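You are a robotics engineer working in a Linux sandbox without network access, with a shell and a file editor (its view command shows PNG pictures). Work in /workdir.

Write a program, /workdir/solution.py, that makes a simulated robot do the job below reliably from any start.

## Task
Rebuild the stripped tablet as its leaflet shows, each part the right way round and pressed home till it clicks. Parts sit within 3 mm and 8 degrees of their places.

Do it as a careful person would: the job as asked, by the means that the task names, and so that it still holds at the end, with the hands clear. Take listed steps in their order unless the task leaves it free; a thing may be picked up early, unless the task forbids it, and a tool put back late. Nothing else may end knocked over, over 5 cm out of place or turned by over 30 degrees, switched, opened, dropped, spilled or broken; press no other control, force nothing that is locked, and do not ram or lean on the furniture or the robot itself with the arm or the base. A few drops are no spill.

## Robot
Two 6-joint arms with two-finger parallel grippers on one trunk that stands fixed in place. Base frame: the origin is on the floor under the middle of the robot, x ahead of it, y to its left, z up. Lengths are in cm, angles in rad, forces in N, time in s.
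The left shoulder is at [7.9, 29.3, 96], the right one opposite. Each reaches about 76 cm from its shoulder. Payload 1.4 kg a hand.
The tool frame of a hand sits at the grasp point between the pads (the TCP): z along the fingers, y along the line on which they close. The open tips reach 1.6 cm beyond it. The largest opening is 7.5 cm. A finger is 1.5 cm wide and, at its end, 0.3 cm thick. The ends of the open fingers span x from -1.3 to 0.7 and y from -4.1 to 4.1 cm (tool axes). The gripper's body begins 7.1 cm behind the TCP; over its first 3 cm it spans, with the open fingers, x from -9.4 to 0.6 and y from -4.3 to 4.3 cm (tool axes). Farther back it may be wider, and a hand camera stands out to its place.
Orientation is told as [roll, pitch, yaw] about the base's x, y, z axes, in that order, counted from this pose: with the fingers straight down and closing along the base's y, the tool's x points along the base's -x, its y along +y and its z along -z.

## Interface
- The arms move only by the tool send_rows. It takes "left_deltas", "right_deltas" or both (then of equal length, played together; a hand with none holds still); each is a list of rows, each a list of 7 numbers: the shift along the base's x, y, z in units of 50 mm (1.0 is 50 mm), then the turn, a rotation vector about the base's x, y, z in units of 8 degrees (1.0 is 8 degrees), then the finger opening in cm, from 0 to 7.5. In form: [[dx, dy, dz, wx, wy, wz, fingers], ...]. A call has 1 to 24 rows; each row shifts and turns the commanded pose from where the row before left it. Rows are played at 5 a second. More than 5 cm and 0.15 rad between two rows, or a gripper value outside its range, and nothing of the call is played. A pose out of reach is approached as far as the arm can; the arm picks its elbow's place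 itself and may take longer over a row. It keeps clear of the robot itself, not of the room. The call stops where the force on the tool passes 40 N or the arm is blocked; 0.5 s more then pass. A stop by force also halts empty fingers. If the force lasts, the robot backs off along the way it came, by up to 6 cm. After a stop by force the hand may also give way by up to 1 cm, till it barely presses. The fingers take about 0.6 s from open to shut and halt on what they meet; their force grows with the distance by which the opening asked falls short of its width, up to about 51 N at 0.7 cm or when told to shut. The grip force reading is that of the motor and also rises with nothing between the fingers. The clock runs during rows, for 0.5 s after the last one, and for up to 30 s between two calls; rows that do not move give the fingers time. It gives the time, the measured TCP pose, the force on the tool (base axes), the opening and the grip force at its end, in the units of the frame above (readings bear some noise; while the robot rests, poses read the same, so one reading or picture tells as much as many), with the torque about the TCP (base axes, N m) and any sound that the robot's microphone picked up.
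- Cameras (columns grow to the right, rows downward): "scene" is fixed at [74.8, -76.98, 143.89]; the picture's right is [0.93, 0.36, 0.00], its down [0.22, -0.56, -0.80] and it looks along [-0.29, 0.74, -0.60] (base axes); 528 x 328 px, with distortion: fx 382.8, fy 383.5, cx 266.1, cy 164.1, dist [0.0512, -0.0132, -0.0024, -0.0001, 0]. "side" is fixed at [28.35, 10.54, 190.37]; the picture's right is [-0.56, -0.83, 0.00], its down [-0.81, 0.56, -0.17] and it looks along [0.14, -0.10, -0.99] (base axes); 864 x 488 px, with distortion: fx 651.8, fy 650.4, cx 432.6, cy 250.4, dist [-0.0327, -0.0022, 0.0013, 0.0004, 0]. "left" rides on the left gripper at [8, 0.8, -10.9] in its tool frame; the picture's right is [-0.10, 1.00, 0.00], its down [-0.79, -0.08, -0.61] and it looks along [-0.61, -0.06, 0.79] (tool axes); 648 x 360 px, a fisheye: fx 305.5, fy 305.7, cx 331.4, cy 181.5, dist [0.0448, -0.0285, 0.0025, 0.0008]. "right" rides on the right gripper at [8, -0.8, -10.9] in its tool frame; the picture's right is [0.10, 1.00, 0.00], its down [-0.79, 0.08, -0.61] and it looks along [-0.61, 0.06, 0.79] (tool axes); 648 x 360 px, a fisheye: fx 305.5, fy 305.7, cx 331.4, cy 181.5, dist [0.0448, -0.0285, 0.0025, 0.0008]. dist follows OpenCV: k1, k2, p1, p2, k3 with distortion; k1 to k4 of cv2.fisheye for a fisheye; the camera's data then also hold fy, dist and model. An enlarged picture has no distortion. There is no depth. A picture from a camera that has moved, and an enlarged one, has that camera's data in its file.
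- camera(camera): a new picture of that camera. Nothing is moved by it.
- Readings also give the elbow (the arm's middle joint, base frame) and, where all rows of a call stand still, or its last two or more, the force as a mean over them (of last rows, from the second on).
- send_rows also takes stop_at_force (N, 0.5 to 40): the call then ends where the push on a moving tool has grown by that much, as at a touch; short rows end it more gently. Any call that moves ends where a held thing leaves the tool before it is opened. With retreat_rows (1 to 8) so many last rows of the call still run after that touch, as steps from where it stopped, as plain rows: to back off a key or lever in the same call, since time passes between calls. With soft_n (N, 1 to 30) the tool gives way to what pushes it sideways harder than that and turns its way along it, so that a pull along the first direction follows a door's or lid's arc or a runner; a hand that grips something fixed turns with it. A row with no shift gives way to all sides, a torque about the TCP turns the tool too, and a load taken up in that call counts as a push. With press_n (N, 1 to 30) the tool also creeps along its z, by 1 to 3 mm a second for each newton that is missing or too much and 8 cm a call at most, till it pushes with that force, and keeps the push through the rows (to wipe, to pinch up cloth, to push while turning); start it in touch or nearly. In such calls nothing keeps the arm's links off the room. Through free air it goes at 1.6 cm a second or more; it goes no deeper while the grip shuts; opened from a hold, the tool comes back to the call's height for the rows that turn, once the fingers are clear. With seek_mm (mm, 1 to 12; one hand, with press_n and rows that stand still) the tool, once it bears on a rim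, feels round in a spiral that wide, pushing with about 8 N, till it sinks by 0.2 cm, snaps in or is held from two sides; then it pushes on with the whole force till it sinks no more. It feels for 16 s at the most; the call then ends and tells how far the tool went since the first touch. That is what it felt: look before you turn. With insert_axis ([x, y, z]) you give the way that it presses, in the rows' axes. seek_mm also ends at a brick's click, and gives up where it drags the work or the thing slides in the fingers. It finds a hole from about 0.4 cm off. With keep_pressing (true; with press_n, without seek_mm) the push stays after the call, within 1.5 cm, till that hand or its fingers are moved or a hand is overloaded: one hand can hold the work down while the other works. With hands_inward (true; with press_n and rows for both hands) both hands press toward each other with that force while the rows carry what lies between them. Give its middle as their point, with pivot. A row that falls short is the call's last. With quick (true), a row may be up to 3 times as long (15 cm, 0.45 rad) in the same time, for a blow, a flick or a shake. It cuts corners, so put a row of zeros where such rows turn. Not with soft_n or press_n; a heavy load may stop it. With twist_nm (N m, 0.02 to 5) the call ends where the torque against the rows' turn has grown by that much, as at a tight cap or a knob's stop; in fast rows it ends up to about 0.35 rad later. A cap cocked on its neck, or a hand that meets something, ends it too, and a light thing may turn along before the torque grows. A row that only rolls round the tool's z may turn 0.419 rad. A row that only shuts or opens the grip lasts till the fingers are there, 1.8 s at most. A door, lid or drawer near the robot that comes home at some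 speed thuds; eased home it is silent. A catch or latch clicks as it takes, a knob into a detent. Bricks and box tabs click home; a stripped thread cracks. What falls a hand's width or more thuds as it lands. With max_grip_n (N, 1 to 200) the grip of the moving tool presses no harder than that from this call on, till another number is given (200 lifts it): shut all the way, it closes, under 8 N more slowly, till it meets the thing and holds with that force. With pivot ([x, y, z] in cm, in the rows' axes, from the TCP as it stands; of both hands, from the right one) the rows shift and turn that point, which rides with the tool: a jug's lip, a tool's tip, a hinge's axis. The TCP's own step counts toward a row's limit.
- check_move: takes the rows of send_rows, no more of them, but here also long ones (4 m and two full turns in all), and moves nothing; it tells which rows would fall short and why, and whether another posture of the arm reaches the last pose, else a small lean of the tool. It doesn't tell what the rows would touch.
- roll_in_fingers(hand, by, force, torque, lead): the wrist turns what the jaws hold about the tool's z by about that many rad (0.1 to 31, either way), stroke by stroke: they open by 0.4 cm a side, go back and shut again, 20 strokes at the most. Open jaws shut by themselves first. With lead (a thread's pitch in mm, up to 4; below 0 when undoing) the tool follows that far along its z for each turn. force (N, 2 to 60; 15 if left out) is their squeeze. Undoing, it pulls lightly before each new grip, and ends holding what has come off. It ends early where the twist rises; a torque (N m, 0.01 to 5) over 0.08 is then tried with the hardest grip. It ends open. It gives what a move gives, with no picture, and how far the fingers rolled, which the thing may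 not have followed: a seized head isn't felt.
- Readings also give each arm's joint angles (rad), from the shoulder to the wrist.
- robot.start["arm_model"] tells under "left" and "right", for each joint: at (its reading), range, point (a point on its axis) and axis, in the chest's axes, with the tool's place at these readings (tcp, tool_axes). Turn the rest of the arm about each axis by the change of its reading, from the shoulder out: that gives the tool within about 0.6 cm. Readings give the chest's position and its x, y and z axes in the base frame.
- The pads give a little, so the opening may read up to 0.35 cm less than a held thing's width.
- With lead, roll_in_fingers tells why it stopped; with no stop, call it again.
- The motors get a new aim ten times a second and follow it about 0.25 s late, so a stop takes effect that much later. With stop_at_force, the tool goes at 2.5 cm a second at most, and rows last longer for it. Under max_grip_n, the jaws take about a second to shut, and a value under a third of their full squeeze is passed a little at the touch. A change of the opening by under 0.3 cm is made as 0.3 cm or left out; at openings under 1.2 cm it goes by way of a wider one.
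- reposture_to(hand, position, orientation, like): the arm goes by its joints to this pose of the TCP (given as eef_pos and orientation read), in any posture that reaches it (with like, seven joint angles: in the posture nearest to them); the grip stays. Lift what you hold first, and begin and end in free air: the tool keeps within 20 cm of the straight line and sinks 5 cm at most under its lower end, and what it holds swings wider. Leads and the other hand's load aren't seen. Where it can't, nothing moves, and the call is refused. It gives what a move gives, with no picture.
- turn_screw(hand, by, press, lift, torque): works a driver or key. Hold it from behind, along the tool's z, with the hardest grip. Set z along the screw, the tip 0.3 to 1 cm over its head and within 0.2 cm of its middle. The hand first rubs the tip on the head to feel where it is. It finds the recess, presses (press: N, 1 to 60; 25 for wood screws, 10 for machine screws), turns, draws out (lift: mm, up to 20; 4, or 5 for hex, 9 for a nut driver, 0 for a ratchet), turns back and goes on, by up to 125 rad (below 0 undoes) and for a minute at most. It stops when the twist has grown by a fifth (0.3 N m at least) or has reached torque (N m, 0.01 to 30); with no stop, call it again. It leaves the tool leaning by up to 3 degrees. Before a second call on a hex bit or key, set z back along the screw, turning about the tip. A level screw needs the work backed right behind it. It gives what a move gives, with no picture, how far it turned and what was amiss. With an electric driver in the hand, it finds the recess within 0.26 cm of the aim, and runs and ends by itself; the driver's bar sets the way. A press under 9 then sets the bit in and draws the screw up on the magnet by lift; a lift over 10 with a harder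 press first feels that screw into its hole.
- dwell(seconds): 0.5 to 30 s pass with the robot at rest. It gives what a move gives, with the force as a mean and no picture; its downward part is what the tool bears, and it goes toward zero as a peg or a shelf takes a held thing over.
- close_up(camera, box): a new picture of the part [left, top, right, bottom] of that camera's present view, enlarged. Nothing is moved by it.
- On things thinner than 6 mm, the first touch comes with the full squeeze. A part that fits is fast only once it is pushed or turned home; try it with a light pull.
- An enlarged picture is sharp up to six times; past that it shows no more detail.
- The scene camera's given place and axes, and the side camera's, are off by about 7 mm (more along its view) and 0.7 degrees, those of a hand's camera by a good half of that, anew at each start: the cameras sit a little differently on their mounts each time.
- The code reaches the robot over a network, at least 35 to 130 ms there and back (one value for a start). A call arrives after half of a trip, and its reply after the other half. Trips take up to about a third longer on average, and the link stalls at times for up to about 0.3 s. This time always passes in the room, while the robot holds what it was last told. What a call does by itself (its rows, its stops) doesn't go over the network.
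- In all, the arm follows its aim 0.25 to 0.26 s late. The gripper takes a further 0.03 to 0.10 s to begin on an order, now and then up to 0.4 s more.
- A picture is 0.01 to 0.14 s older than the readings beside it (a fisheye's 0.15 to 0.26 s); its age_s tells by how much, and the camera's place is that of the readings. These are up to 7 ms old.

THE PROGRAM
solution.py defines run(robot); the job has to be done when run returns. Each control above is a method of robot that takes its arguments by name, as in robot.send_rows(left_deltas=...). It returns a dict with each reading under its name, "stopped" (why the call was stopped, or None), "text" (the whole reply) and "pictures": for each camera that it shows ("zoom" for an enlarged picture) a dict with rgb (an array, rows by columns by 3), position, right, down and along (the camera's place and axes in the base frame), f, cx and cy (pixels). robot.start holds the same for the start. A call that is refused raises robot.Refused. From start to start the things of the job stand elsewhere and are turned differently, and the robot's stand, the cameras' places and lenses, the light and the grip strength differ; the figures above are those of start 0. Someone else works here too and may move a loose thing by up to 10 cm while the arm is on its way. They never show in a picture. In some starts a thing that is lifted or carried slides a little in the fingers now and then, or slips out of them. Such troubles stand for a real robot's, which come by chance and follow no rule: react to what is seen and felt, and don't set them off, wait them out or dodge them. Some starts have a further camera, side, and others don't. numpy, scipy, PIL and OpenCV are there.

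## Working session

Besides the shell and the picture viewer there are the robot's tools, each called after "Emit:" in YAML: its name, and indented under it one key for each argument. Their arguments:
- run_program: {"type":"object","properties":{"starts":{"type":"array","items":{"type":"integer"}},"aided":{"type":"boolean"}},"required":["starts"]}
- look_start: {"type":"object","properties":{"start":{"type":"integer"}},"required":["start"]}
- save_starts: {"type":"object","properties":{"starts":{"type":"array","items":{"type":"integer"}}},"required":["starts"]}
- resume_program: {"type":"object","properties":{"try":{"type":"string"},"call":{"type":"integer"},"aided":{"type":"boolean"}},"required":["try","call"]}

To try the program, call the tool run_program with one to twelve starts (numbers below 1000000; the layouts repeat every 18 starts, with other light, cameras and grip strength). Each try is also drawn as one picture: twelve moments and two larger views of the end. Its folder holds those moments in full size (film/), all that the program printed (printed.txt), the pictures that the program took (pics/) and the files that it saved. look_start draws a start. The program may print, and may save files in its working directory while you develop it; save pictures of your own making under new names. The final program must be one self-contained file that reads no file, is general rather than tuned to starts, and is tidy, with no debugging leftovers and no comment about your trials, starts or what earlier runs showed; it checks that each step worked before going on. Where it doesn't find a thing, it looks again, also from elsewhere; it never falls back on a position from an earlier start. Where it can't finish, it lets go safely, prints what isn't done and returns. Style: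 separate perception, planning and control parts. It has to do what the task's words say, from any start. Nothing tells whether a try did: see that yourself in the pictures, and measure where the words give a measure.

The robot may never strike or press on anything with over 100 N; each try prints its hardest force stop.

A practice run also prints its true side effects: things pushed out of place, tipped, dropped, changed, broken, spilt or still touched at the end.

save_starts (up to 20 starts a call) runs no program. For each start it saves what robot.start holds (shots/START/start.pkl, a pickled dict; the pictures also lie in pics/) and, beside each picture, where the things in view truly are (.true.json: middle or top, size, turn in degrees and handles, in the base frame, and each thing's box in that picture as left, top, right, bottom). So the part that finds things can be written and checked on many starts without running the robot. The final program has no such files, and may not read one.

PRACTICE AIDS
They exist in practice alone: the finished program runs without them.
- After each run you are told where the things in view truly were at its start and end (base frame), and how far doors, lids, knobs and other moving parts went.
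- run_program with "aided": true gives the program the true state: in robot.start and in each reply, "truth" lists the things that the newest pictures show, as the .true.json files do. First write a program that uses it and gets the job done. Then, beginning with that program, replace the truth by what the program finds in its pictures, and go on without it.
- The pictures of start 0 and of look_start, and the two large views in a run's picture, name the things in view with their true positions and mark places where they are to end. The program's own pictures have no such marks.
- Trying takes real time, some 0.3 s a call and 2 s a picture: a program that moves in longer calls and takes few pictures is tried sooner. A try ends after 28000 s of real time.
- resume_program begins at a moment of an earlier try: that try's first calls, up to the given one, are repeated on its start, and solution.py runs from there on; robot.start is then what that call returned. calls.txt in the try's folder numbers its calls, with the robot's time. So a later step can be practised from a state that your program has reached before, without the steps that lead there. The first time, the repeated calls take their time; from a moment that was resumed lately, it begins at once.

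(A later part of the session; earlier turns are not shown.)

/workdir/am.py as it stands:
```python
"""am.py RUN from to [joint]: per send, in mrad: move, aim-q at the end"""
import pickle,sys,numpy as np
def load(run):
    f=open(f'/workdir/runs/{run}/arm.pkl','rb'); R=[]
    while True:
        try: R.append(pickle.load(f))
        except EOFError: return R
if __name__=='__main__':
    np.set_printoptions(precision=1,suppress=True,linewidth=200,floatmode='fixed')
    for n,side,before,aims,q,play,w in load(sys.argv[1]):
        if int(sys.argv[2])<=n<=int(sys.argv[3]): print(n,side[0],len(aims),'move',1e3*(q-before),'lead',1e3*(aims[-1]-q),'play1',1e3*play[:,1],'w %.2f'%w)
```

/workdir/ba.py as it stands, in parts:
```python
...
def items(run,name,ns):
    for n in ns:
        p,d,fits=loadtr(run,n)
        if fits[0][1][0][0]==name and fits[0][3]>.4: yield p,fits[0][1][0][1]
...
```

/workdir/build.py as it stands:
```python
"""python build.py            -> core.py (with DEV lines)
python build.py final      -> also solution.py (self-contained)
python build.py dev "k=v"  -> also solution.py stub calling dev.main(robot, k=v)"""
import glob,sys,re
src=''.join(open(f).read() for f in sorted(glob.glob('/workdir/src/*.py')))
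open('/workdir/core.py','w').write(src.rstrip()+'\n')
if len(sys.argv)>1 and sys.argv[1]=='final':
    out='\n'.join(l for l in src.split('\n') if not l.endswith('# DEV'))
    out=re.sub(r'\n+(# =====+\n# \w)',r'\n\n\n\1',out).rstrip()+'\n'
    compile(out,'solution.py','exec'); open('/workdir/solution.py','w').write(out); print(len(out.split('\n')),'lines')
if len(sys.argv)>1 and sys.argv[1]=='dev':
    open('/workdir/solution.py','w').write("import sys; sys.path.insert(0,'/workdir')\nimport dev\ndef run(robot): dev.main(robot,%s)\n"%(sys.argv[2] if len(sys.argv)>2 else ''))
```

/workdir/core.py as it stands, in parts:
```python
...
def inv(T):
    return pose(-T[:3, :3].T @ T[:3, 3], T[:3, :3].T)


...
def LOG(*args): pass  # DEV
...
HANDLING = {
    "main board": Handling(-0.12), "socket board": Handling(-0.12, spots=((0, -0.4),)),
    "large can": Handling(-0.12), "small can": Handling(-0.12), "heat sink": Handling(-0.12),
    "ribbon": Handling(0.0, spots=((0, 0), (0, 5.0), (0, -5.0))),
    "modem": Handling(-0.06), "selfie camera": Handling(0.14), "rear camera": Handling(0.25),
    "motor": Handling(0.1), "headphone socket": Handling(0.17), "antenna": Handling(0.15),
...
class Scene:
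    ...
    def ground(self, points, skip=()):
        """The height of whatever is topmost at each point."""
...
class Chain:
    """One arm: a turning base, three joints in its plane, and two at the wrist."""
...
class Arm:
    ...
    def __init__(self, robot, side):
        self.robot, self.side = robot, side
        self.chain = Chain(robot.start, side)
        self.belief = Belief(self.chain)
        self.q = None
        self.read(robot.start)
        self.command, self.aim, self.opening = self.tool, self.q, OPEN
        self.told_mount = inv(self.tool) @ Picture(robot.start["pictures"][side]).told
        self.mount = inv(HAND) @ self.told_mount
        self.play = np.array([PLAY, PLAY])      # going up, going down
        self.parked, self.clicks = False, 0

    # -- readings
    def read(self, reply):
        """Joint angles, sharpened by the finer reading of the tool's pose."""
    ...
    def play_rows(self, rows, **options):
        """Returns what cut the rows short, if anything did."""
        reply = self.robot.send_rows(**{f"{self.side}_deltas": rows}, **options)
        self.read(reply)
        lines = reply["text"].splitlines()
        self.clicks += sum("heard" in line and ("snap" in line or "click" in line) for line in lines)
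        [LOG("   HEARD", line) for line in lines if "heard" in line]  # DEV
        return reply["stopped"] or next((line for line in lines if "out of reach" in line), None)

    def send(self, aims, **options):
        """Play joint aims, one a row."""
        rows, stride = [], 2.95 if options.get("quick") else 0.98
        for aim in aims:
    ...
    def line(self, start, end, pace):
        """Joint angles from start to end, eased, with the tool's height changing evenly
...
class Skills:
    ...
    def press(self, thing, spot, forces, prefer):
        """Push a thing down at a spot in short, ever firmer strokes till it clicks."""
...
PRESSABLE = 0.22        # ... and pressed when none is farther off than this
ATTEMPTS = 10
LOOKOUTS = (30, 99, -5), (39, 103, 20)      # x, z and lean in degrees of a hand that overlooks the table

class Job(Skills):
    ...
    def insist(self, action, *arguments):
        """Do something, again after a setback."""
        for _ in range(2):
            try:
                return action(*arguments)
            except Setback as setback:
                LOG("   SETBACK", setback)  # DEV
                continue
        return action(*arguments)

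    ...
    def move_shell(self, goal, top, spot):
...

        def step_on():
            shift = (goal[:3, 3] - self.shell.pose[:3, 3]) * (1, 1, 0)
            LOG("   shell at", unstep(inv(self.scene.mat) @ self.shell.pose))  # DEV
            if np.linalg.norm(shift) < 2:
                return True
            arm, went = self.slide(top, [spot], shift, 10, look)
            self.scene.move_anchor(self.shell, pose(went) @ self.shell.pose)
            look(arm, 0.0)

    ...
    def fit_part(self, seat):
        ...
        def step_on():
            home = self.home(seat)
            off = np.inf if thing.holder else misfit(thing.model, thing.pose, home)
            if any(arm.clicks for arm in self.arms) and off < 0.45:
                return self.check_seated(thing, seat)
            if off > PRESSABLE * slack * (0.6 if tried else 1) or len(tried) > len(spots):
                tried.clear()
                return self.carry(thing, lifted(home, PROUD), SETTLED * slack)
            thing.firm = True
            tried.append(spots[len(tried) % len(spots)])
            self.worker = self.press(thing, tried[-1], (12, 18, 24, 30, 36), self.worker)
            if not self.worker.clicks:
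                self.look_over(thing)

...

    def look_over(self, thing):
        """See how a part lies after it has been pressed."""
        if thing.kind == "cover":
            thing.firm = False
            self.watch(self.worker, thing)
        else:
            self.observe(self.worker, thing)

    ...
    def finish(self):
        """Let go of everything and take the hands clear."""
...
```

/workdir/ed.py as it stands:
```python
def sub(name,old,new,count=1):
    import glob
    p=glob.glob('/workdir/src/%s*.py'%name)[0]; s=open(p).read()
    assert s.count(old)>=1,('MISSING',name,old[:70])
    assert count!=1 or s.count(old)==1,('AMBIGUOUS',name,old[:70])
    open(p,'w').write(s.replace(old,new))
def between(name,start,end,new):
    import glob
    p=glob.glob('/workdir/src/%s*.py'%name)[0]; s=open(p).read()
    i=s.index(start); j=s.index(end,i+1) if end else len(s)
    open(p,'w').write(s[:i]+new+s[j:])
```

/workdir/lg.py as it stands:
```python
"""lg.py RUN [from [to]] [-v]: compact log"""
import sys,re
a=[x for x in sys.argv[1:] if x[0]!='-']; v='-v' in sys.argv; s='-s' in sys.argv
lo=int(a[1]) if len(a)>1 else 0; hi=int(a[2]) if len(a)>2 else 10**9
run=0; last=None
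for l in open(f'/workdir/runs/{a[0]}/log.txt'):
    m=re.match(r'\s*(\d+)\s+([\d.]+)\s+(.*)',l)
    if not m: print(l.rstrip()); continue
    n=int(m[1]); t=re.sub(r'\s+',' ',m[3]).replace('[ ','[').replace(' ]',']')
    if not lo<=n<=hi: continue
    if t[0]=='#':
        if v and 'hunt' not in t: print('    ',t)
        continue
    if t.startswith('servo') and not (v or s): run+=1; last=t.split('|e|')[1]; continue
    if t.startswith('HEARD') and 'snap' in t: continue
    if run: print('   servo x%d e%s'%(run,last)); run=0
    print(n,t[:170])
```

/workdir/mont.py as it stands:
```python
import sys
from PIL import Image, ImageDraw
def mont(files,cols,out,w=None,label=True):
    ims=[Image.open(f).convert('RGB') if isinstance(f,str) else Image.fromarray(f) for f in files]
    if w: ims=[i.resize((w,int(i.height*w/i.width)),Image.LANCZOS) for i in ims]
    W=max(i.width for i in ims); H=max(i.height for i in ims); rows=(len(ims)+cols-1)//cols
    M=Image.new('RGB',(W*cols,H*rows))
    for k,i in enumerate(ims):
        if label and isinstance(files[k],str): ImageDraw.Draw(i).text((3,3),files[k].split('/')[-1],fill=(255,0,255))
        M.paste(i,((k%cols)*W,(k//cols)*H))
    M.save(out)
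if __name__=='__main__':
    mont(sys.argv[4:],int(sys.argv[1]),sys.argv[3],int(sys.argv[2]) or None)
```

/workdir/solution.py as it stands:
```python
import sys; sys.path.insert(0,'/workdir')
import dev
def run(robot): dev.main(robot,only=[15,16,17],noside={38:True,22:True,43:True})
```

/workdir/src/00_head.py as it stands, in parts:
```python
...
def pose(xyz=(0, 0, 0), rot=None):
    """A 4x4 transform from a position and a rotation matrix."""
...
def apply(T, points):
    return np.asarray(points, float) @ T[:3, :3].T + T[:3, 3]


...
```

```bash
cd /workdir && for s in 38 24; do python lg.py 025_start$s | grep -v "servo\|landed\|pushed\|closed\|watch" | cut -c1-150 | head -60; done
```

```text
30 mount left [-0.26 -0.388 0.627]
41 mount right [-0.137 0.117 0.22]
44 found battery 0.85 [68.353 0.159 74.527] yaw 61 tilt 3
47 found battery 0.85 [43.086 -15.786 74.268] yaw -90 tilt 0
47 CHECKPOINT 47 surveyed pics 25 real 58s cpu 19s
47 == clear battery [68.353 0.159 74.527]
47 haul 24.2 against inf [-2.298 -1.928 0.]
47 slide battery right spot [-1.5 2.9 0.64] shift [-2.298 -1.928 0.] pitch 40
56 went [-2.535 -2.133 -0.475] hand turned [-0.007 0.014 0.002] lag [-0.015 0.018 0.053 0.119 0.019 -0.029]
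61 dragged to [66.279 -1.799 74.662] yaw 56 tilt 5
61 haul 5.1 against inf [-11.276 4.104 0.]
61 slide battery right spot [-1.5 2.9 0.64] shift [-11.276 4.104 0.] pitch 34
72 went [-12.128 3.546 -0.95] hand turned [-0.021 0.033 -0.003] lag [0.026 0.006 0.037 0.089 -0.017 -0.011]
73 went [-12.121 3.597 -0.916] hand turned [-0.022 0.029 -0.004] lag [0.023 0.001 0.027 0.067 -0.022 -0.016]
74 went [-12.113 3.615 -0.905] hand turned [-0.022 0.029 -0.004] lag [0.02 -0.003 0.016 0.044 -0.027 -0.021]
79 JUMP [-1.971 3.874 2.559 -0.012 -0.117 0.165] [0.367 0.388 0.339 0.011 0.012 0.01]
79 SETBACK the shell or a tray has moved
79 route left cost 2.1 + 0.1 pitch 28 at [0. 1.759 0.24] w 5.6 open 6.1 7.5 [-16.601 -5.493 -0.35 0. 0. 2.94] tilt 0.00
85 SETBACK the battery is not where it was
91 found battery 0.84 [60.272 1.817 74.651] yaw 64 tilt 2
91 route left cost 4.0 + 0.1 pitch 28 at [0. 3.359 0.24] w 5.6 open 6.1 7.5 [-16.601 -5.493 -0.35 0. 0. 2.94] tilt 0.00
132 lies [-0.19 -0.015 0. 0. 0. -0.002]
132 == clear battery [43.086 -15.786 74.268]
132 route right cost 0.0 + 0.2 pitch 10 at [-0. -0.4 0.24] w 5.6 open 6.1 7.5 [16.71 -12.305 -0.35 0. 0. 1.369] tilt 0.00
163 lies [-0.113 -0.03 -0.181 0.038 0.006 0.007]
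163 shell at [-1.836 -4.292 0. 0. 0. 0.202]
163 slide shell right spot [0. -3. 0.02] shift [-4.709 -1.834 0.] pitch 20
177 went [-5.102 -2.298 -0.383] hand turned [-0.012 0.02 -0.012] lag [0.018 0.034 0.068 0.128 0.002 0.018]
181 SETBACK the shell or a tray has moved
181 shell at [-0.375 -7.368 0. 0. 0. 0.144]
181 CHECKPOINT 181 == fit battery pics 59 real 211s cpu 35s
181 route left cost 0.2 + 2.2 pitch 0 at [0. 0.5 0.24] w 5.6 open 6.1 7.5 [-17. 4. -0.35 -0. -0. -1.571] tilt 0.00
213 JUMP [0.08 -0.255 0.014 0.002 0.003 -0.002] [0.083 0.082 0.102 0.01 0.007 0.004]
221 lies [0.145 -0.073 0. 0. 0. -0.001]
221 route left cost 0.6 + 0.1 pitch 20 at [-0. -0.25 0.24] w 5.6 open 6.1 7.5 final tilt 0.00
262 lies [-0.005 0.029 0. 0. 0. 0.001]
281 DONE battery [-0.003 0.002 0. 0. 0. 0.001] 
281 CHECKPOINT 281 == fit battery pics 87 real 322s cpu 40s
281 route right cost 0.6 + 0.0 pitch 20 at [-0. -0.25 0.24] w 5.6 open 6.1 7.5 final tilt 0.00
329 lies [-0.011 0.018 0. 0. 0. 0.02]
343 DONE battery [0.005 0.035 0. 0. 0. 0.01] TRUE tablet battery [50.6, -6.0, 74.9] yaw -81.0 tilt 0 z [74.5, 75.2]
343 CHECKPOINT 343 == fit cover pics 104 real 391s cpu 45s
343 haul 5.2 against inf [-11.276 4.104 0.]
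343 slide cover left spot [0. -6.7 0.88] shift [-11.276 4.104 0.] pitch 34
357 went [-11.362 3.99 -0.23] hand turned [-0.001 0.002 -0.007] lag [-0.016 0.015 0.043 0.125 -0.021 0.014]
361 dragged to [64.618 31.735 73.956] yaw -85 tilt 1
361 route left cost 2.6 + 0.1 pitch 28 at [-0. -2.249 1.9] w 2.4 open 2.9 4.359999999999999 final tilt 0.00
408 lies [0.01 -0.006 0.043 0. 0.005 0.012]
422 STOPPED send_rows stopped in row 5 (left hand): the arm was blocked (hand on something outside); the commanded pose is now the measured one
424 SETBACK stopped in row 5 (left hand): the arm was blocked (hand on something outside); the commanded pose is now the measured one
428 DONE cover [-0.026 -0.006 -0.014 0.001 0.002 0.005] 
428 shell at [-0.375 -7.368 0. 0. 0. 0.144]
428 slide cover right spot [0. 0. 3.11] shift [7.368 -0.379 0.] pitch 20
440 went [7.68 -0.428 -0.214] hand turned [0.004 -0.004 -0.] lag [-0.026 0.071 0.015 0.004 -0.012 -0.016]
445 SETBACK the shell or a tray has moved
445 shell at [0.08 0.369 0. 0. 0. 0.033]
39 mount left [-0.379 0.221 0.354]
51 mount right [0.844 -0.55 -1.21]
56 found battery 0.85 [45.403 9.449 74.691] yaw -43 tilt 4
61 found battery 0.76 [73.047 -30.755 74.057] yaw -143 tilt 0
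61 CHECKPOINT 61 surveyed pics 34 real 92s cpu 31s
61 == clear battery [45.403 9.449 74.691]
61 route left cost 0.2 + 0.0 pitch 10 at [-0. -0.4 0.24] w 5.6 open 6.1 7.5 [-17. 0.66 -0.35 0. 0. 0.] tilt 0.00
97 lies [-0.046 -0.097 0. 0. 0. 0.006]
97 == clear battery [73.047 -30.755 74.057]
97 shell at [0. 0. 0. 0. 0. 0.]
97 slide shell left spot [0. -3. 0.02] shift [-3.34 -0.005 0.] pitch 10
110 went [-4.099 0.396 -0.117] hand turned [0.009 0.033 0.007] lag [0.027 0.029 0.056 0.056 -0.023 0.03]
111 went [-4.042 0.343 -0.109] hand turned [0.011 0.021 0.009] lag [0.026 0.033 0.044 0.042 -0.021 0.02]
115 SETBACK the shell or a tray has moved
115 shell at [-0.252 -3.374 0. 0. 0. -0.008]
115 CHECKPOINT 115 == fit battery pics 48 real 143s cpu 33s
115 route left cost 0.0 + 0.1 pitch 10 at [-0. -0.4 0.24] w 5.6 open 6.1 7.5 final tilt 0.00
151 lies [-0.015 0.007 0. 0. 0. -0.001]
167 DONE battery [0.007 0.025 0. 0. 0. 0.] TRUE tablet battery [44.1, 7.4, 74.9] yaw -90.0 tilt 0 z [74.6, 75.2]
167 CHECKPOINT 167 == fit battery pics 63 real 193s cpu 36s
167 haul 8.1 against inf [-8.457 -3.078 0.]
167 slide battery right spot [1.5 -2.9 0.64] shift [-8.457 -3.078 0.] pitch 34
179 went [-8.422 -3.218 -0.22] hand turned [0.002 -0.002 -0.001] lag [-0.016 0.019 0.05 0.119 0.027 -0.034]
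184 dragged to [64.737 -33.87 74.217] yaw -142 tilt 1
184 haul inf against 6.4 None
184 route right cost 6.4 + 0.1 pitch 34 at [-0. -3.291 0.24] w 5.6 open 6.1 7.5 final tilt 0.00
224 lies [0.001 0.067 0. 0. 0. 0.007]
237 DONE battery [-0.001 0.021 0. 0. 0. 0.006] 
237 CHECKPOINT 237 == fit cover pics 82 real 271s cpu 41s
237 route left cost 2.1 + 0.1 pitch 28 at [-0.159 0. 1.9] w 6.2 open 6.7 7.5 final tilt 0.00
243 SETBACK the cover has moved
243 route left cost 2.1 + 0.1 pitch 28 at [-0.159 0. 1.9] w 6.2 open 6.7 7.5 final tilt 0.00
246 SETBACK the cover is not where it was
252 found cover 0.91 [64.116 47.456 74.159] yaw 3 tilt 1
252 haul 2.4 against 4.7 [-5.638 -2.052 0.]
252 slide cover left spot [-10.7 -6.7 0.99] shift [-5.638 -2.052 0.] pitch 10
262 went [-5.794 -2.087 -0.016] hand turned [-0.007 0.007 0.003] lag [0.016 0.005 0.045 0.045 -0.001 0.02]
266 dragged to [59.294 45.031 74.222] yaw 1 tilt 1
266 route left cost 1.5 + 0.1 pitch 20 at [-0.25 0. 1.9] w 6.2 open 6.7 7.5 final tilt 0.00
330 lies [-0.021 0.043 0.018 -0. 0.003 0.002]
350 DONE cover [-0.036 0.006 -0.015 -0.001 0.003 0.003] 
350 shell at [-0.252 -3.374 0. 0. 0. -0.008]
350 slide cover left spot [0. 0. 3.11] shift [3.374 -0.246 0.] pitch 10
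360 went [2.805 -0.13 -0.268] hand turned [0.013 0.023 -0.005] lag [-0.029 0.063 0.003 -0.119 0.045 -0.033]
364 SETBACK the shell or a tray has moved
364 shell at [-0.025 -0.902 0. 0. 0. -0.001]
```

```bash
cd /workdir && cat > e15.py <<'E'
from ed import *
sub('40','''        self.parked, self.clicks = False, 0
''','''        self.parked, self.clicks, self.pops = False, 0, 0
''')
sub('40','''        reply = self.robot.send_rows(**{f"{self.side}_deltas": rows}, **options)
        self.read(reply)
        lines = reply["text"].splitlines()
        self.clicks += sum("heard" in line and ("snap" in line or "click" in line) for line in lines)
''','''        try:
            reply = self.robot.send_rows(**{f"{self.side}_deltas": rows}, **options)
        except self.robot.Refused as refusal:
            return str(refusal)
        self.read(reply)
        lines = reply["text"].splitlines()
        sounds = [line for line in lines if line.startswith("heard")]
        self.clicks += sum("snap" in sound or "click" in sound for sound in sounds)
        self.pops += sum("pop" in sound for sound in sounds)
''')
sub('60','''ATTEMPTS = 10
''','''STROKES = 12, 18, 24, 30, 36    # the ever firmer pushes that take a part home
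ATTEMPTS = 14
MISHAPS = Setback, np.linalg.LinAlgError, cv2.error, ValueError
''')
sub('60','''(12, 18, 24, 30, 36), self.worker)''','''STROKES, self.worker)''')
sub('60','''            except Setback as setback:
                LOG("   SETBACK", setback)  # DEV
                self.trouble = str(setback)''','''            except MISHAPS as setback:
                LOG("   SETBACK", setback if isinstance(setback, Setback) else __import__("traceback").format_exc())  # DEV
                self.trouble = str(setback)''')
sub('60','''            except Setback as setback:
                LOG("   SETBACK", setback)  # DEV
                continue''','''            except MISHAPS:
                LOG("   SETBACK", __import__("traceback").format_exc()[-200:])  # DEV
                continue''')
sub('60','''        except Setback as setback:
            self.trouble = str(setback)
        self.finish()
''','''        except MISHAPS as setback:
            self.trouble = str(setback)
        finally:
            self.finish()
''')
sub('60','''        def step_on():
            home = self.home(seat)
''','''        def step_on():
            if not thing.holder and any(arm.pops for arm in self.arms):
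                return self.refasten(thing)
            home = self.home(seat)
''')
sub('60','''    def look_over(self, thing):''','''    def refasten(self, thing):
        """Something has popped loose while a part was handled: press its neighbours till one clicks."""
        def gap(other):
            beyond = np.abs(apply(inv(other.pose) @ thing.pose, thing.model.points)[:, :2]) - other.model.size[:2] / 2
            return np.linalg.norm(np.maximum(beyond, 0), axis=1).min()

        def bare(other):
            return self.scene.ground(other.pose[None, :3, 3])[0] < other.pose[2, 3] + other.model.high[2] + 0.02

        neighbours = [t for t in self.scene.things if t.fixed and gap(t) < 2.5 and bare(t)]
        for other in sorted(neighbours, key=gap)[:3]:
            for arm in self.arms:
                arm.clicks = 0
            LOG("   refasten", other.kind)  # DEV
            if self.press(other, HANDLING[other.kind].spots[0], STROKES[:4], self.worker).clicks:
                break
        for arm in self.arms:
            arm.clicks = arm.pops = 0

    def look_over(self, thing):''')
E
python e15.py && grep -h HEARD runs/02[0-5]*/log.txt runs/019*/log.txt | sed 's/^.*HEARD//' | sed 's/[0-9.]\+/N/g' | sort | uniq -c; python build.py dev ""
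```

```text
      1  heard: pop
     88  heard: snap
```

Emit:
run_program:
  starts: [56,47,49,40,54,53]
  aided: true

```text
start 56: the program ran to its end; ended at 1925 s after 1647 calls; force stops 0; side effects: none; picture: runs/026_start56/film.png
truly, at the start (base frame, cm): tablet main board middle [58.3, -27.3, 75.6], turned -102.0 degrees; tablet socket board middle [56.3, -36.9, 75.7], turned -102.0 degrees; large shield can middle [52.7, -22.6, 75.5], turned -102.0 degrees; small shield can middle [51.6, -27.7, 75.5], turned -102.0 degrees; copper heat sink middle [50.3, -34.3, 75.5], turned -102.0 degrees; tablet ribbon middle [65.5, -43.6, 75.6], turned -102.0 degrees; rear camera middle [48.1, 37.8, 75.8], turned -107.0 degrees; selfie camera middle [46.9, 33.8, 75.7], turned -107.0 degrees; modem middle [48.9, -41.0, 75.6], turned -102.0 degrees; headphone socket middle [45.7, 29.6, 75.7], turned -107.0 degrees; vibration motor middle [55.2, -42.7, 75.6], turned -102.0 degrees; antenna middle [44.2, 24.6, 75.7], turned -107.0 degrees; antenna middle [50.1, 24.5, 75.7], turned -107.0 degrees; tablet speaker middle [53.1, 34.4, 75.8], turned -107.0 degrees; tablet speaker middle [51.7, 29.6, 75.8], turned -107.0 degrees; tablet battery middle [44.4, -16.7, 74.5], turned -90.0 degrees
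truly, at the end (base frame, cm): tablet main board middle [63.5, 0.1, 74.7], turned -75.0 degrees; tablet socket board middle [51.9, -3.1, 74.8], turned -75.0 degrees; large shield can middle [63.7, 1.6, 75.0], turned -75.0 degrees; small shield can middle [64.5, -1.5, 75.0], turned -75.0 degrees; copper heat sink middle [64.0, 0.2, 75.3], turned -75.0 degrees; tablet ribbon middle [57.1, -1.6, 75.0], turned -75.0 degrees; rear camera middle [61.2, 9.0, 74.9], turned -75.0 degrees; selfie camera middle [62.5, 6.5, 74.8], turned -76.0 degrees; modem middle [57.1, 8.1, 74.8], turned -75.0 degrees; headphone socket middle [61.2, -11.5, 74.9], turned -76.0 degrees; vibration motor middle [59.5, -9.7, 74.8], turned -62.0 degrees; antenna middle [64.2, -9.6, 74.8], turned -74.0 degrees; antenna middle [66.6, -6.7, 74.8], turned -74.0 degrees; tablet speaker middle [55.8, -11.5, 74.9], turned -75.0 degrees; tablet speaker middle [51.0, 6.2, 74.9], turned -75.0 degrees; tablet battery middle [58.1, -5.5, 74.9], turned -75.0 degrees
Done: every part has clicked home.
calls 1647 pics 482 clock 1925 real 1934 cpu 145

start 47: the program ran to its end; ended at 1686 s after 1304 calls; force stops 0; side effects: none; picture: runs/026_start47/film.png
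truly, at the start (base frame, cm): tablet main board middle [56.6, -19.5, 75.6], turned -96.0 degrees; tablet socket board middle [55.5, -29.3, 75.7], turned -96.0 degrees; large shield can middle [50.5, -15.4, 75.5], turned -96.0 degrees; small shield can middle [50.0, -20.6, 75.5], turned -96.0 degrees; copper heat sink middle [49.2, -27.2, 75.5], turned -96.0 degrees; tablet ribbon middle [65.3, -35.0, 75.6], turned -96.0 degrees; rear camera middle [46.3, 37.4, 75.8], turned -84.0 degrees; selfie camera middle [46.8, 33.2, 75.7], turned -84.0 degrees; modem middle [48.5, -34.1, 75.6], turned -96.0 degrees; headphone socket middle [47.2, 28.9, 75.7], turned -84.0 degrees; vibration motor middle [54.9, -35.1, 75.6], turned -96.0 degrees; antenna middle [47.7, 23.7, 75.7], turned -84.0 degrees; antenna middle [53.3, 25.8, 75.7], turned -84.0 degrees; tablet speaker middle [52.3, 36.1, 75.8], turned -84.0 degrees; tablet speaker middle [52.8, 31.2, 75.8], turned -84.0 degrees; tablet battery middle [73.2, -12.5, 74.8], turned -14.0 degrees
truly, at the end (base frame, cm): tablet main board middle [56.8, 3.6, 74.7], turned -86.0 degrees; tablet socket board middle [44.8, 2.8, 74.8], turned -86.0 degrees; large shield can middle [57.3, 5.1, 75.0], turned -85.0 degrees; small shield can middle [57.5, 1.9, 75.0], turned -86.0 degrees; copper heat sink middle [57.4, 3.7, 75.3], turned -86.0 degrees; tablet ribbon middle [50.2, 3.2, 75.0], turned -86.0 degrees; rear camera middle [56.3, 12.8, 74.9], turned -86.0 degrees; selfie camera middle [57.1, 10.1, 74.8], turned -86.0 degrees; modem middle [52.1, 12.7, 74.8], turned -86.0 degrees; headphone socket middle [52.3, -7.3, 74.9], turned -86.0 degrees; vibration motor middle [51.0, -5.2, 74.8], turned -86.0 degrees; antenna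 middle [48.6, 22.6, 75.2], turned -88.0 degrees; antenna middle [53.2, 25.7, 75.7], turned -84.0 degrees; tablet speaker middle [52.2, 36.0, 75.8], turned -84.0 degrees; tablet speaker middle [52.7, 31.1, 75.8], turned -84.0 degrees; tablet battery middle [73.2, -12.5, 74.8], turned -14.0 degrees
Not done (the antenna was not found): antenna, antenna, speaker, speaker, battery, battery, cover.
calls 1304 pics 418 clock 1686 real 1769 cpu 177

start 49: the program ran to its end; ended at 1844 s after 1583 calls; force stops 0; side effects: none; picture: runs/026_start49/film.png
truly, at the start (base frame, cm): tablet main board middle [46.2, -27.2, 75.6], turned -60.0 degrees; tablet socket board middle [51.2, -35.7, 75.7], turned -60.0 degrees; large shield can middle [38.9, -27.6, 75.5], turned -60.0 degrees; small shield can middle [41.5, -32.0, 75.5], turned -60.0 degrees; copper heat sink middle [44.9, -37.8, 75.5], turned -60.0 degrees; tablet ribbon middle [62.5, -34.5, 75.6], turned -60.0 degrees; rear camera middle [43.6, 39.4, 75.8], turned -99.0 degrees; selfie camera middle [42.9, 35.2, 75.7], turned -99.0 degrees; modem middle [48.4, -43.8, 75.6], turned -60.0 degrees; headphone socket middle [42.2, 30.9, 75.7], turned -99.0 degrees; vibration motor middle [54.2, -40.7, 75.6], turned -60.0 degrees; antenna middle [41.4, 25.8, 75.7], turned -99.0 degrees; antenna middle [47.3, 26.4, 75.7], turned -99.0 degrees; tablet speaker middle [48.9, 36.7, 75.8], turned -99.0 degrees; tablet speaker middle [48.1, 31.8, 75.8], turned -99.0 degrees; tablet battery middle [45.1, 2.6, 75.0], turned 54.0 degrees
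truly, at the end (base frame, cm): tablet main board middle [58.0, 2.1, 74.7], turned -92.0 degrees; tablet socket board middle [46.0, 2.6, 74.8], turned -93.0 degrees; large shield can middle [58.7, 3.5, 75.0], turned -92.0 degrees; small shield can middle [58.5, 0.3, 75.0], turned -93.0 degrees; copper heat sink middle [58.6, 2.1, 75.3], turned -93.0 degrees; tablet ribbon middle [51.5, 2.4, 75.0], turned -92.0 degrees; rear camera middle [58.6, 11.3, 74.9], turned -93.0 degrees; selfie camera middle [59.1, 8.5, 74.8], turned -93.0 degrees; modem middle [54.4, 11.7, 74.8], turned -92.0 degrees; headphone socket middle [52.4, -8.3, 74.9], turned -92.0 degrees; vibration motor middle [51.3, -6.0, 74.8], turned -91.0 degrees; antenna middle [55.8, -7.4, 74.8], turned -93.0 degrees; antenna middle [58.9, -5.3, 74.8], turned -92.0 degrees; tablet speaker middle [47.2, -6.6, 74.9], turned -93.0 degrees; tablet speaker middle [48.0, 11.7, 74.9], turned -92.0 degrees; tablet battery middle [51.2, -1.6, 74.9], turned -92.0 degrees
Done: every part has clicked home.
calls 1583 pics 473 clock 1844 real 1833 cpu 124

start 40: the program ran to its end; ended at 1232 s after 1065 calls; force stops 0; side effects: none; picture: runs/026_start40/film.png
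truly, at the start (base frame, cm): tablet main board middle [45.9, -16.8, 75.6], turned -90.0 degrees; tablet socket board middle [45.9, -26.6, 75.7], turned -90.0 degrees; large shield can middle [39.4, -13.4, 75.5], turned -90.0 degrees; small shield can middle [39.4, -18.6, 75.5], turned -90.0 degrees; copper heat sink middle [39.4, -25.3, 75.5], turned -90.0 degrees; tablet ribbon middle [56.3, -31.2, 75.6], turned -90.0 degrees; rear camera middle [40.2, 46.2, 75.8], turned -86.0 degrees; selfie camera middle [40.5, 42.0, 75.7], turned -86.0 degrees; modem middle [39.5, -32.2, 75.6], turned -90.0 degrees; headphone socket middle [40.9, 37.6, 75.7], turned -86.0 degrees; vibration motor middle [46.0, -32.5, 75.6], turned -90.0 degrees; antenna middle [41.2, 32.4, 75.7], turned -86.0 degrees; antenna middle [46.8, 34.4, 75.7], turned -86.0 degrees; tablet speaker middle [46.1, 44.8, 75.8], turned -86.0 degrees; tablet speaker middle [46.5, 39.8, 75.8], turned -86.0 degrees; tablet battery middle [70.9, 15.0, 74.5], turned -169.0 degrees
truly, at the end (base frame, cm): tablet main board middle [55.2, 8.1, 74.7], turned -91.0 degrees; tablet socket board middle [43.2, 8.4, 74.8], turned -92.0 degrees; large shield can middle [55.8, 9.5, 75.0], turned -91.0 degrees; small shield can middle [55.8, 6.3, 75.0], turned -91.0 degrees; copper heat sink middle [55.8, 8.1, 75.3], turned -92.0 degrees; tablet ribbon middle [48.7, 8.3, 75.0], turned -91.0 degrees; rear camera middle [55.7, 17.3, 74.9], turned -92.0 degrees; selfie camera middle [56.2, 14.5, 74.8], turned -92.0 degrees; modem middle [51.5, 17.6, 74.8], turned -92.0 degrees; headphone socket middle [40.9, 37.6, 75.7], turned -86.0 degrees; vibration motor middle [46.8, -32.6, 75.3], turned -78.0 degrees; antenna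 middle [41.2, 32.4, 75.7], turned -86.0 degrees; antenna middle [46.8, 34.4, 75.7], turned -86.0 degrees; tablet speaker middle [46.1, 44.8, 75.8], turned -86.0 degrees; tablet speaker middle [46.5, 39.8, 75.8], turned -86.0 degrees; tablet battery middle [70.9, 15.0, 74.5], turned -169.0 degrees
Not done (the motor was not found): motor, headphone socket, antenna, antenna, speaker, speaker, battery, battery, cover.
calls 1065 pics 344 clock 1232 real 1276 cpu 94

start 54: the program ran to its end; ended at 939 s after 808 calls; force stops 0; side effects: none; picture: runs/026_start54/film.png
truly, at the start (base frame, cm): tablet main board middle [55.5, -11.2, 75.6], turned -104.0 degrees; tablet socket board middle [53.0, -20.7, 75.7], turned -104.0 degrees; large shield can middle [50.0, -6.2, 75.5], turned -104.0 degrees; small shield can middle [48.7, -11.3, 75.5], turned -104.0 degrees; copper heat sink middle [47.1, -17.8, 75.5], turned -104.0 degrees; tablet ribbon middle [61.9, -27.9, 75.6], turned -106.0 degrees; rear camera middle [42.3, 49.1, 75.8], turned -80.0 degrees; selfie camera middle [43.1, 45.0, 75.7], turned -80.0 degrees; modem middle [45.4, -24.4, 75.6], turned -104.0 degrees; headphone socket middle [43.8, 40.7, 75.7], turned -80.0 degrees; vibration motor middle [51.6, -26.3, 75.6], turned -104.0 degrees; antenna middle [44.8, 35.6, 75.7], turned -80.0 degrees; antenna middle [50.2, 38.1, 75.7], turned -80.0 degrees; tablet speaker middle [48.3, 48.3, 75.8], turned -80.0 degrees; tablet speaker middle [49.2, 43.4, 75.8], turned -80.0 degrees; tablet battery middle [63.9, -22.6, 75.7], turned 30.0 degrees
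truly, at the end (base frame, cm): tablet main board middle [55.6, 13.2, 74.7], turned -90.0 degrees; tablet socket board middle [43.6, 13.3, 74.8], turned -90.0 degrees; large shield can middle [56.2, 14.6, 75.0], turned -90.0 degrees; small shield can middle [56.2, 11.4, 75.0], turned -90.0 degrees; copper heat sink middle [56.2, 13.2, 75.3], turned -90.0 degrees; tablet ribbon middle [61.9, -27.9, 75.6], turned -106.0 degrees; rear camera middle [42.3, 49.1, 75.8], turned -80.0 degrees; selfie camera middle [43.1, 45.0, 75.7], turned -80.0 degrees; modem middle [45.4, -24.4, 75.6], turned -104.0 degrees; headphone socket middle [43.8, 40.7, 75.7], turned -80.0 degrees; vibration motor middle [51.6, -26.3, 75.6], turned -104.0 degrees; antenna middle [44.8, 35.6, 75.7], turned -80.0 degrees; antenna middle [50.2, 38.1, 75.7], turned -80.0 degrees; tablet speaker middle [48.3, 48.3, 75.8], turned -80.0 degrees; tablet speaker middle [49.2, 43.4, 75.8], turned -80.0 degrees; tablet battery middle [63.9, -22.6, 75.7], turned 30.0 degrees
Not done (the fingers missed the heat sink): heat sink, ribbon, modem, selfie camera, rear camera, motor, headphone socket, antenna, antenna, speaker, speaker, battery, battery, cover.
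calls 808 pics 246 clock 939 real 911 cpu 72

start 53: the program ran to its end; ended at 777 s after 637 calls; force stops 0; side effects: none; picture: runs/026_start53/film.png
truly, at the start (base frame, cm): tablet main board middle [47.5, -29.6, 75.6], turned -89.0 degrees; tablet socket board middle [47.7, -39.3, 75.7], turned -89.0 degrees; large shield can middle [41.0, -26.1, 75.5], turned -89.0 degrees; small shield can middle [41.1, -31.3, 75.5], turned -89.0 degrees; copper heat sink middle [41.2, -38.0, 75.5], turned -89.0 degrees; tablet ribbon middle [58.1, -43.8, 75.6], turned -89.0 degrees; rear camera middle [37.5, 35.6, 75.8], turned -90.0 degrees; selfie camera middle [37.5, 31.3, 75.7], turned -90.0 degrees; modem middle [41.3, -44.9, 75.6], turned -89.0 degrees; headphone socket middle [37.6, 27.0, 75.7], turned -90.0 degrees; vibration motor middle [47.8, -45.1, 75.6], turned -89.0 degrees; antenna middle [37.6, 21.8, 75.7], turned -90.0 degrees; antenna middle [43.3, 23.4, 75.7], turned -90.0 degrees; tablet speaker middle [43.3, 33.8, 75.8], turned -90.0 degrees; tablet speaker middle [43.3, 28.8, 75.8], turned -90.0 degrees; tablet battery middle [47.3, -23.0, 75.4], turned 93.0 degrees
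truly, at the end (base frame, cm): tablet main board middle [51.8, -2.6, 74.7], turned -91.0 degrees; tablet socket board middle [39.8, -2.5, 74.8], turned -91.0 degrees; large shield can middle [52.6, -1.1, 75.0], turned -91.0 degrees; small shield can middle [52.4, -4.5, 75.0], turned -91.0 degrees; copper heat sink middle [51.4, -39.2, 74.9], turned -94.0 degrees; tablet ribbon middle [58.1, -43.8, 75.6], turned -89.0 degrees; rear camera middle [37.5, 35.6, 75.8], turned -90.0 degrees; selfie camera middle [37.5, 31.3, 75.7], turned -90.0 degrees; modem middle [41.3, -44.9, 75.6], turned -89.0 degrees; headphone socket middle [37.6, 27.0, 75.7], turned -90.0 degrees; vibration motor middle [47.8, -45.1, 75.6], turned -89.0 degrees; antenna middle [37.6, 21.8, 75.7], turned -90.0 degrees; antenna middle [43.3, 23.4, 75.7], turned -90.0 degrees; tablet speaker middle [43.3, 33.8, 75.8], turned -90.0 degrees; tablet speaker middle [43.3, 28.8, 75.8], turned -90.0 degrees; tablet battery middle [47.3, -22.6, 75.1], turned 93.0 degrees
Not done (the heat sink has moved): heat sink, ribbon, modem, selfie camera, rear camera, motor, headphone socket, antenna, antenna, speaker, speaker, battery, battery, cover.
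calls 637 pics 203 clock 776 real 877 cpu 102
```

```bash
cd /workdir; python sm.py 026
```

```text
026_start40 surv@6 80s; clea@59 22s [shell or a tray has moved]; mainboar@76 72s f30; sockboar@143 113s L2 f12; largcan@240 83s f18; smalcan@321 61s f12; heatsink@375 124s L2 l4 f24; ribb@473 67s; mode@526 126s L2 f30 [J]; selfcame@635 59s; rearcame@691 176s l7 P2 f30 [POP,J]; moto@868 241s [held thing left tool,motor is not in fingers]
026_start47 surv@6 75s; clea@56 57s; clea@101 54s [J,shell or a tray has moved*2]; mainboar@137 260s L4 l16 f24 [out of reach*2,J]; sockboar@381 126s L2 f12; largcan@488 120s L2 f18; smalcan@581 102s; heatsink@667 120s L2 f24; ribb@763 53s; mode@807 118s L2 f24; selfcame@901 56s; rearcame@952 39s; moto@987 44s; headsock@1025 48s; ante@1065 402s [antenna is not where it was*2]
026_start49 surv@6 82s; clea@59 139s L3 [battery is not where it was]; clea@168 133s L2 [shell or a tray has moved]; mainboar@267 125s L2 f24 [J]; sockboar@367 71s; largcan@428 65s f24; smalcan@481 74s f18; heatsink@547 135s L3 f24 [slid*2,out of reach,J]; ribb@666 73s; mode@729 125s L2 f30; selfcame@834 68s l3; rearcame@903 64s l3; moto@968 60s f12; headsock@1021 49s; ante@1071 58s; ante@1121 43s; spea@1166 60s f30; spea@1220 65s f18; batt@1282 71s f18; batt@1351 80s f12; cove@1428 184s L2 f30 [shell or a tray has moved]
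026_start53 surv@6 77s; clea@57 49s [J*2]; clea@102 33s [shell or a tray has moved]; mainboar@125 136s L4 f18 [held thing left tool*3,main board is not in fingers*2]; sockboar@235 60s f12; largcan@288 70s f18; smalcan@352 61s f12; heatsink@409 282s L8 [held thing left tool*2,heat sink is not in fingers*2,work is not where it was*2,heat sink has moved*3,J*4,fingers missed heat sink*2]
026_start54 surv@6 82s; clea@59 84s [shell or a tray has moved]; mainboar@124 144s L2 f18 [J]; sockboar@247 90s l3; largcan@327 64s f24; smalcan@386 92s L3 f12 [fingers missed small can,work is not where it was]; heatsink@471 371s L12 f24 [J,fingers missed heat sink*10]
026_start56 surv@6 67s; clea@56 127s L2 [J,shell or a tray has moved,battery is not where it was]; clea@147 31s [battery has moved,shell or a tray has moved]; mainboar@168 234s L3 l8 P2 f24 [J*3,arm was blocked *2]; sockboar@396 64s; largcan@454 74s f18; smalcan@529 62s l3 f12; heatsink@587 68s f24; ribb@647 50s; mode@692 61s f18 [slid]; selfcame@744 55s f12; rearcame@794 55s; moto@849 47s; headsock@895 100s L2; ante@983 106s L2; ante@1069 108s L2; spea@1163 59s f24; spea@1213 103s L2 l4 f18; batt@1306 164s L3 f12 [held thing left tool,battery is not in fingers]; batt@1449 63s f12; cove@1500 210s f24 [cover is not where it was,shell or a tray has moved*2]
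```

```bash
cd /workdir && python lg.py 026_start54 386 620 | cut -c1-170 | head -64
```

```text
386 DONE large can [-0.006 0.003 0. 0. 0. 0.007] TRUE large shield can [56.2, 14.7, 75.0] yaw -90.0 tilt 0 z [74.8, 75.1]
386 CHECKPOINT 386 == fit small can pics 128 real 476s cpu 47s
386 route left cost 2.8 + 0.0 pitch 28 at [-0. -0.159 -0.12] w 1.8 open 2.3 3.7800000000000002 final tilt 0.00
   servo x3 e 0.8
403 SETBACK the fingers missed the small can
403 route left cost 2.8 + 0.0 pitch 28 at [-0. -0.159 -0.12] w 1.8 open 2.3 3.7800000000000002 final tilt 0.00
   servo x5 e 1.2
425 SETBACK the work is not where it was
425 route left cost 2.8 + 0.0 pitch 28 at [-0. -0.159 -0.12] w 1.8 open 2.3 3.7800000000000002 final tilt 0.00
   servo x3 e 0.7
438 closed w 1.70 tips at [-0.004 -0.302 -0.051]
   servo x2 e 1.2
452 landed [-0.009 -0.071 0.013 -0. -0.003 -0.003] gap 0.01 drop 0.05
456 lies [-0.008 0.004 0. 0. 0. -0.002]
   servo x2 e 0.5
467 pushed 12 lag 7.3 tip [0.007 -0.153 -0.154]
471 DONE small can [-0.006 0.012 0. 0. 0. -0.001] TRUE small shield can [56.2, 11.4, 75.0] yaw -90.0 tilt 0 z [74.8, 75.1]
471 CHECKPOINT 471 == fit heat sink pics 152 real 559s cpu 51s
471 route right cost 0.1 + 0.1 pitch 10 at [0.4 -0. -0.12] w 2.2 open 2.7 4.2 [4. -12.5 -0.35 0. 0. 0.] tilt 0.00
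   servo x5 e 0.8
492 closed w 2.14 tips at [0.526 0.013 -0.133]
   servo x1 e 0.7
503 landed [0.134 -0.062 0.112 -0.004 -0.007 -0.002] gap 0.09 drop 0.14
508 lies [0.122 -0.018 0. 0. 0. 0.]
508 route left cost 0.6 + 0.2 pitch 20 at [-0.25 0. -0.12] w 2.2 open 2.7 4.2 final tilt 0.00
   servo x3 e 1.1
527 closed w 2.12 tips at [-0.38 -0.003 -0.062]
   servo x7 e 0.6
551 landed [-0.049 0.023 0.236 -0.001 -0.002 -0.004] gap 0.23 drop 0.00
554 landed [-0.06 -0.035 0.059 -0.006 0.003 -0.006] gap 0.04 drop 0.00
558 lies [-0.009 -0.034 0. 0. 0. -0.003]
   servo x1 e 1.0
569 pushed 12 lag 6.8 tip [0.016 -0.155 0.289]
570 pushed 18 lag 9.7 tip [0.018 -0.15 0.289]
571 pushed 24 lag 12.5 tip [0.016 -0.154 0.16]
576 DONE heat sink [-0.017 0.368 -0.016 0.044 0.015 0.009] TRUE copper heat sink [56.2, 13.2, 75.3] yaw -90.0 tilt 0 z [75.1, 75.4]
576 route left cost 0.4 + 0.3 pitch 0 at [0.5 -0. -0.12] w 2.2 open 2.7 4.2 final tilt 0.00
   servo x6 e 2.7
599 JUMP [0.092 -0.33 -0.209 0.006 0.002 0.001] [0.081 0.081 0.082 0.005 0.005 0.004]
   servo x3 e 0.9
611 SETBACK the fingers missed the heat sink
611 route left cost 0.4 + 0.3 pitch 0 at [0.5 -0. -0.12] w 2.2 open 2.7 4.2 final tilt 0.00
```

```bash
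cd /workdir && python lg.py 026_start54 571 590 -v | cut -c1-120 | head -14; python lg.py 026_start54 386 425 -v | cut -c1-120 | head -44 | grep -v sight; python am.py 026_start54 396 402 | cut -c1-200
```

```text
571 pushed 24 lag 12.5 tip [0.016 -0.154 0.16]
     #159 sight 0.78 1611
     #159 measure heat sink 0.56 160
     #159 measure heat sink 0.52 141
576 DONE heat sink [-0.017 0.368 -0.016 0.044 0.015 0.009] TRUE copper heat sink [56.2, 13.2, 75.3] yaw -90.0 tilt 0 z [
576 route left cost 0.4 + 0.3 pitch 0 at [0.5 -0. -0.12] w 2.2 open 2.7 4.2 final tilt 0.00
     #160 sight 0.94 1587
     #160 measure heat sink 0.74 128
     #161 sight 0.92 1309
     #161 measure heat sink 0.71 130
581 servo [-0.682 -0.067 -0.06 0.002 -0.017] z -0.62 |e| 3.6
     #162 sight 0.97 1380
     #162 measure heat sink 0.79 143
584 servo [-0.674 0.03 -0.119 0.011 -0.029] z 0.15 |e| 4.0
     #106 measure large can 0.81 225
386 DONE large can [-0.006 0.003 0. 0. 0. 0.007] TRUE large shield can [56.2, 14.7, 75.0] yaw -90.0 tilt 0 z [74.8, 75.1
386 CHECKPOINT 386 == fit small can pics 128 real 476s cpu 47s
386 route left cost 2.8 + 0.0 pitch 28 at [-0. -0.159 -0.12] w 1.8 open 2.3 3.7800000000000002 final tilt 0.00
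     #107 measure small can 0.98 242
     #108 measure small can 0.96 239
391 servo [0.441 -0.093 -0.014 -0.009 0.003] z -0.07 |e| 2.3
     #109 measure small can 0.94 236
393 servo [0.241 0.012 -0.008 -0.004 0.003] z 0.11 |e| 1.2
     #110 measure small can 0.98 244
396 servo [0.266 -0.003 -0.011 -0.006 0.] z -0.10 |e| 0.8
403 SETBACK the fingers missed the small can
403 route left cost 2.8 + 0.0 pitch 28 at [-0. -0.159 -0.12] w 1.8 open 2.3 3.7800000000000002 final tilt 0.00
     #111 measure small can 0.99 245
     #112 measure small can 0.97 242
408 servo [0.569 -0.343 -0.023 -0.019 -0.004] z -0.76 |e| 3.4
     #113 measure small can 0.96 240
411 servo [0.74 -0.45 -0.027 -0.023 -0.005] z 0.11 |e| 4.4
     #114 measure small can 0.94 234
413 servo [0.067 -0.052 -0.005 -0.003 -0.003] z 0.31 |e| 0.4
     #115 measure small can 1.00 250
417 servo [-0.15 0.069 0.004 0.005 -0.007] z 0.34 |e| 0.5
     #116 measure small can 1.00 249
421 servo [-0.338 0.168 0.009 0.01 -0.004] z 0.51 |e| 1.2
     #117 measure small can 0.90 226
425 SETBACK the work is not where it was
425 route left cost 2.8 + 0.0 pitch 28 at [-0. -0.159 -0.12] w 1.8 open 2.3 3.7800000000000002 final tilt 0.00
397 l 1 move [  0.0  -2.8 -14.4  -1.1  -0.1   0.8] lead [-2.2 -0.8  6.4  3.2 -0.1 -1.1] play1 [32.8 40.0] w 3.80
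398 l 1 move [ 0.0  0.9 -2.4  1.0  2.0 -0.3] lead [-2.2 -1.8  8.8  2.2 -2.2 -0.8] play1 [32.8 40.0] w 0.00
399 l 1 move [ 0.0 -2.1 -5.3 -0.3 -1.9  0.1] lead [-2.2 -1.6 -2.7  2.4  1.7 -0.4] play1 [32.8 40.0] w 0.00
400 l 1 move [  0.0  -0.3 -11.4   0.6   0.7  -0.2] lead [-2.2 -1.3  8.7  1.8  1.0 -0.2] play1 [32.8 40.0] w 3.80
401 l 7 move [  0.0 -12.8  -3.9   2.6   1.2   0.1] lead [ -2.2 -53.0  -4.1  -0.4  -1.4  -0.5] play1 [32.8 40.0] w 3.80
402 l 5 move [  0.0 -19.0  -3.5   1.3   0.0   0.1] lead [ -2.2 -47.0  -4.5   0.9  -0.2  -0.4] play1 [32.8 44.6] w 3.80
```

```bash
cd /workdir && cat > t28.py <<'E'
from vt import *
np.set_printoptions(precision=4,suppress=True,linewidth=200)
for side in('left','right'):
  P=[];A=[];T=[]
  for s in range(18):
    st=pickle.load(open(f'shots/{s}/start.pkl','rb')); c=Chain(st,side); P.append(c.points);A.append(c.axes);T.append(c.tool)
  print(side,'points mean\n',np.mean(P,0).T,'\nsd',np.std(P,0).max(0),'\naxes sd',np.std(A,0).max(1),'\ntool',np.mean(T,0)[:3,3],np.std(T,0)[:3,3])
print({k:v for k,v in st['arm_model']['left'].items() if k!='range'}); print(st['chest position'],st['chest axes'])
E
python t28.py; python show.py 026_start54 c 158 159 160 162
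```

```text
left points mean
 [[  6.0017   8.0022   8.0015   2.0019  -1.9484   2.0001]
 [ 30.0007  29.9987  29.9978  29.9989  30.0029  26.4726]
 [ 91.9106  96.0006 122.4    146.9006 154.2995 154.2986]] 
sd [0.0111 0.0124 0.0081] 
axes sd [0.     0.0001 0.0001 0.0001 0.0001 0.0001] 
tool [  6.3989  13.3721 154.2978] [0.0117 0.013  0.0085]
right points mean
 [[  5.9917   7.9936   7.9917   1.993   -1.9565   1.9929]
 [-29.9993 -29.9975 -29.9971 -29.9954 -29.9983 -26.4689]
 [ 91.9106  96.0006 122.401  146.9015 154.2998 154.3006]] 
sd [0.0124 0.012  0.0096] 
axes sd [0.     0.0001 0.0001 0.0001 0.0001 0.0001] 
tool [  6.3957 -13.3679 154.3011] [0.0135 0.0115 0.0101]
{'at': [0.79744, 0.34156, 0.0, 1.36607, 1.41529, 1.55177, 0.78383], 'point': [[6.0, 30.0, -4.09], [7.4, 28.57, 0.0], [7.4, 28.57, 0.0], [13.57, 22.24, 24.87], [31.1, 4.28, 27.47], [33.96, 1.36, 20.15], [31.2, 4.09, 16.55]], 'axis': [[0.0, 0.0, -1.0], [0.7156, 0.6985, 0.0], [0.0, 0.0, 0.0], [0.7156, 0.6985, 0.0], [0.7156, 0.6985, 0.0], [0.6984, -0.7155, 0.0186], [0.0006, 0.0266, 0.9996]], 'slides': [False, False, False, False, False, False, False], 'tcp': [26.79, 3.81, 3.45], 'tool_axes': [[-0.9999, 0.0139, 0.0002], [0.0139, 0.9996, -0.0266], [-0.0006, -0.0266, -0.9996]]}
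[-0.0, -0.0, 96.0] [[1.0, -0.0002, 0.0], [0.0002, 1.0, 0.0], [0.0, 0.0, 1.0]]
```

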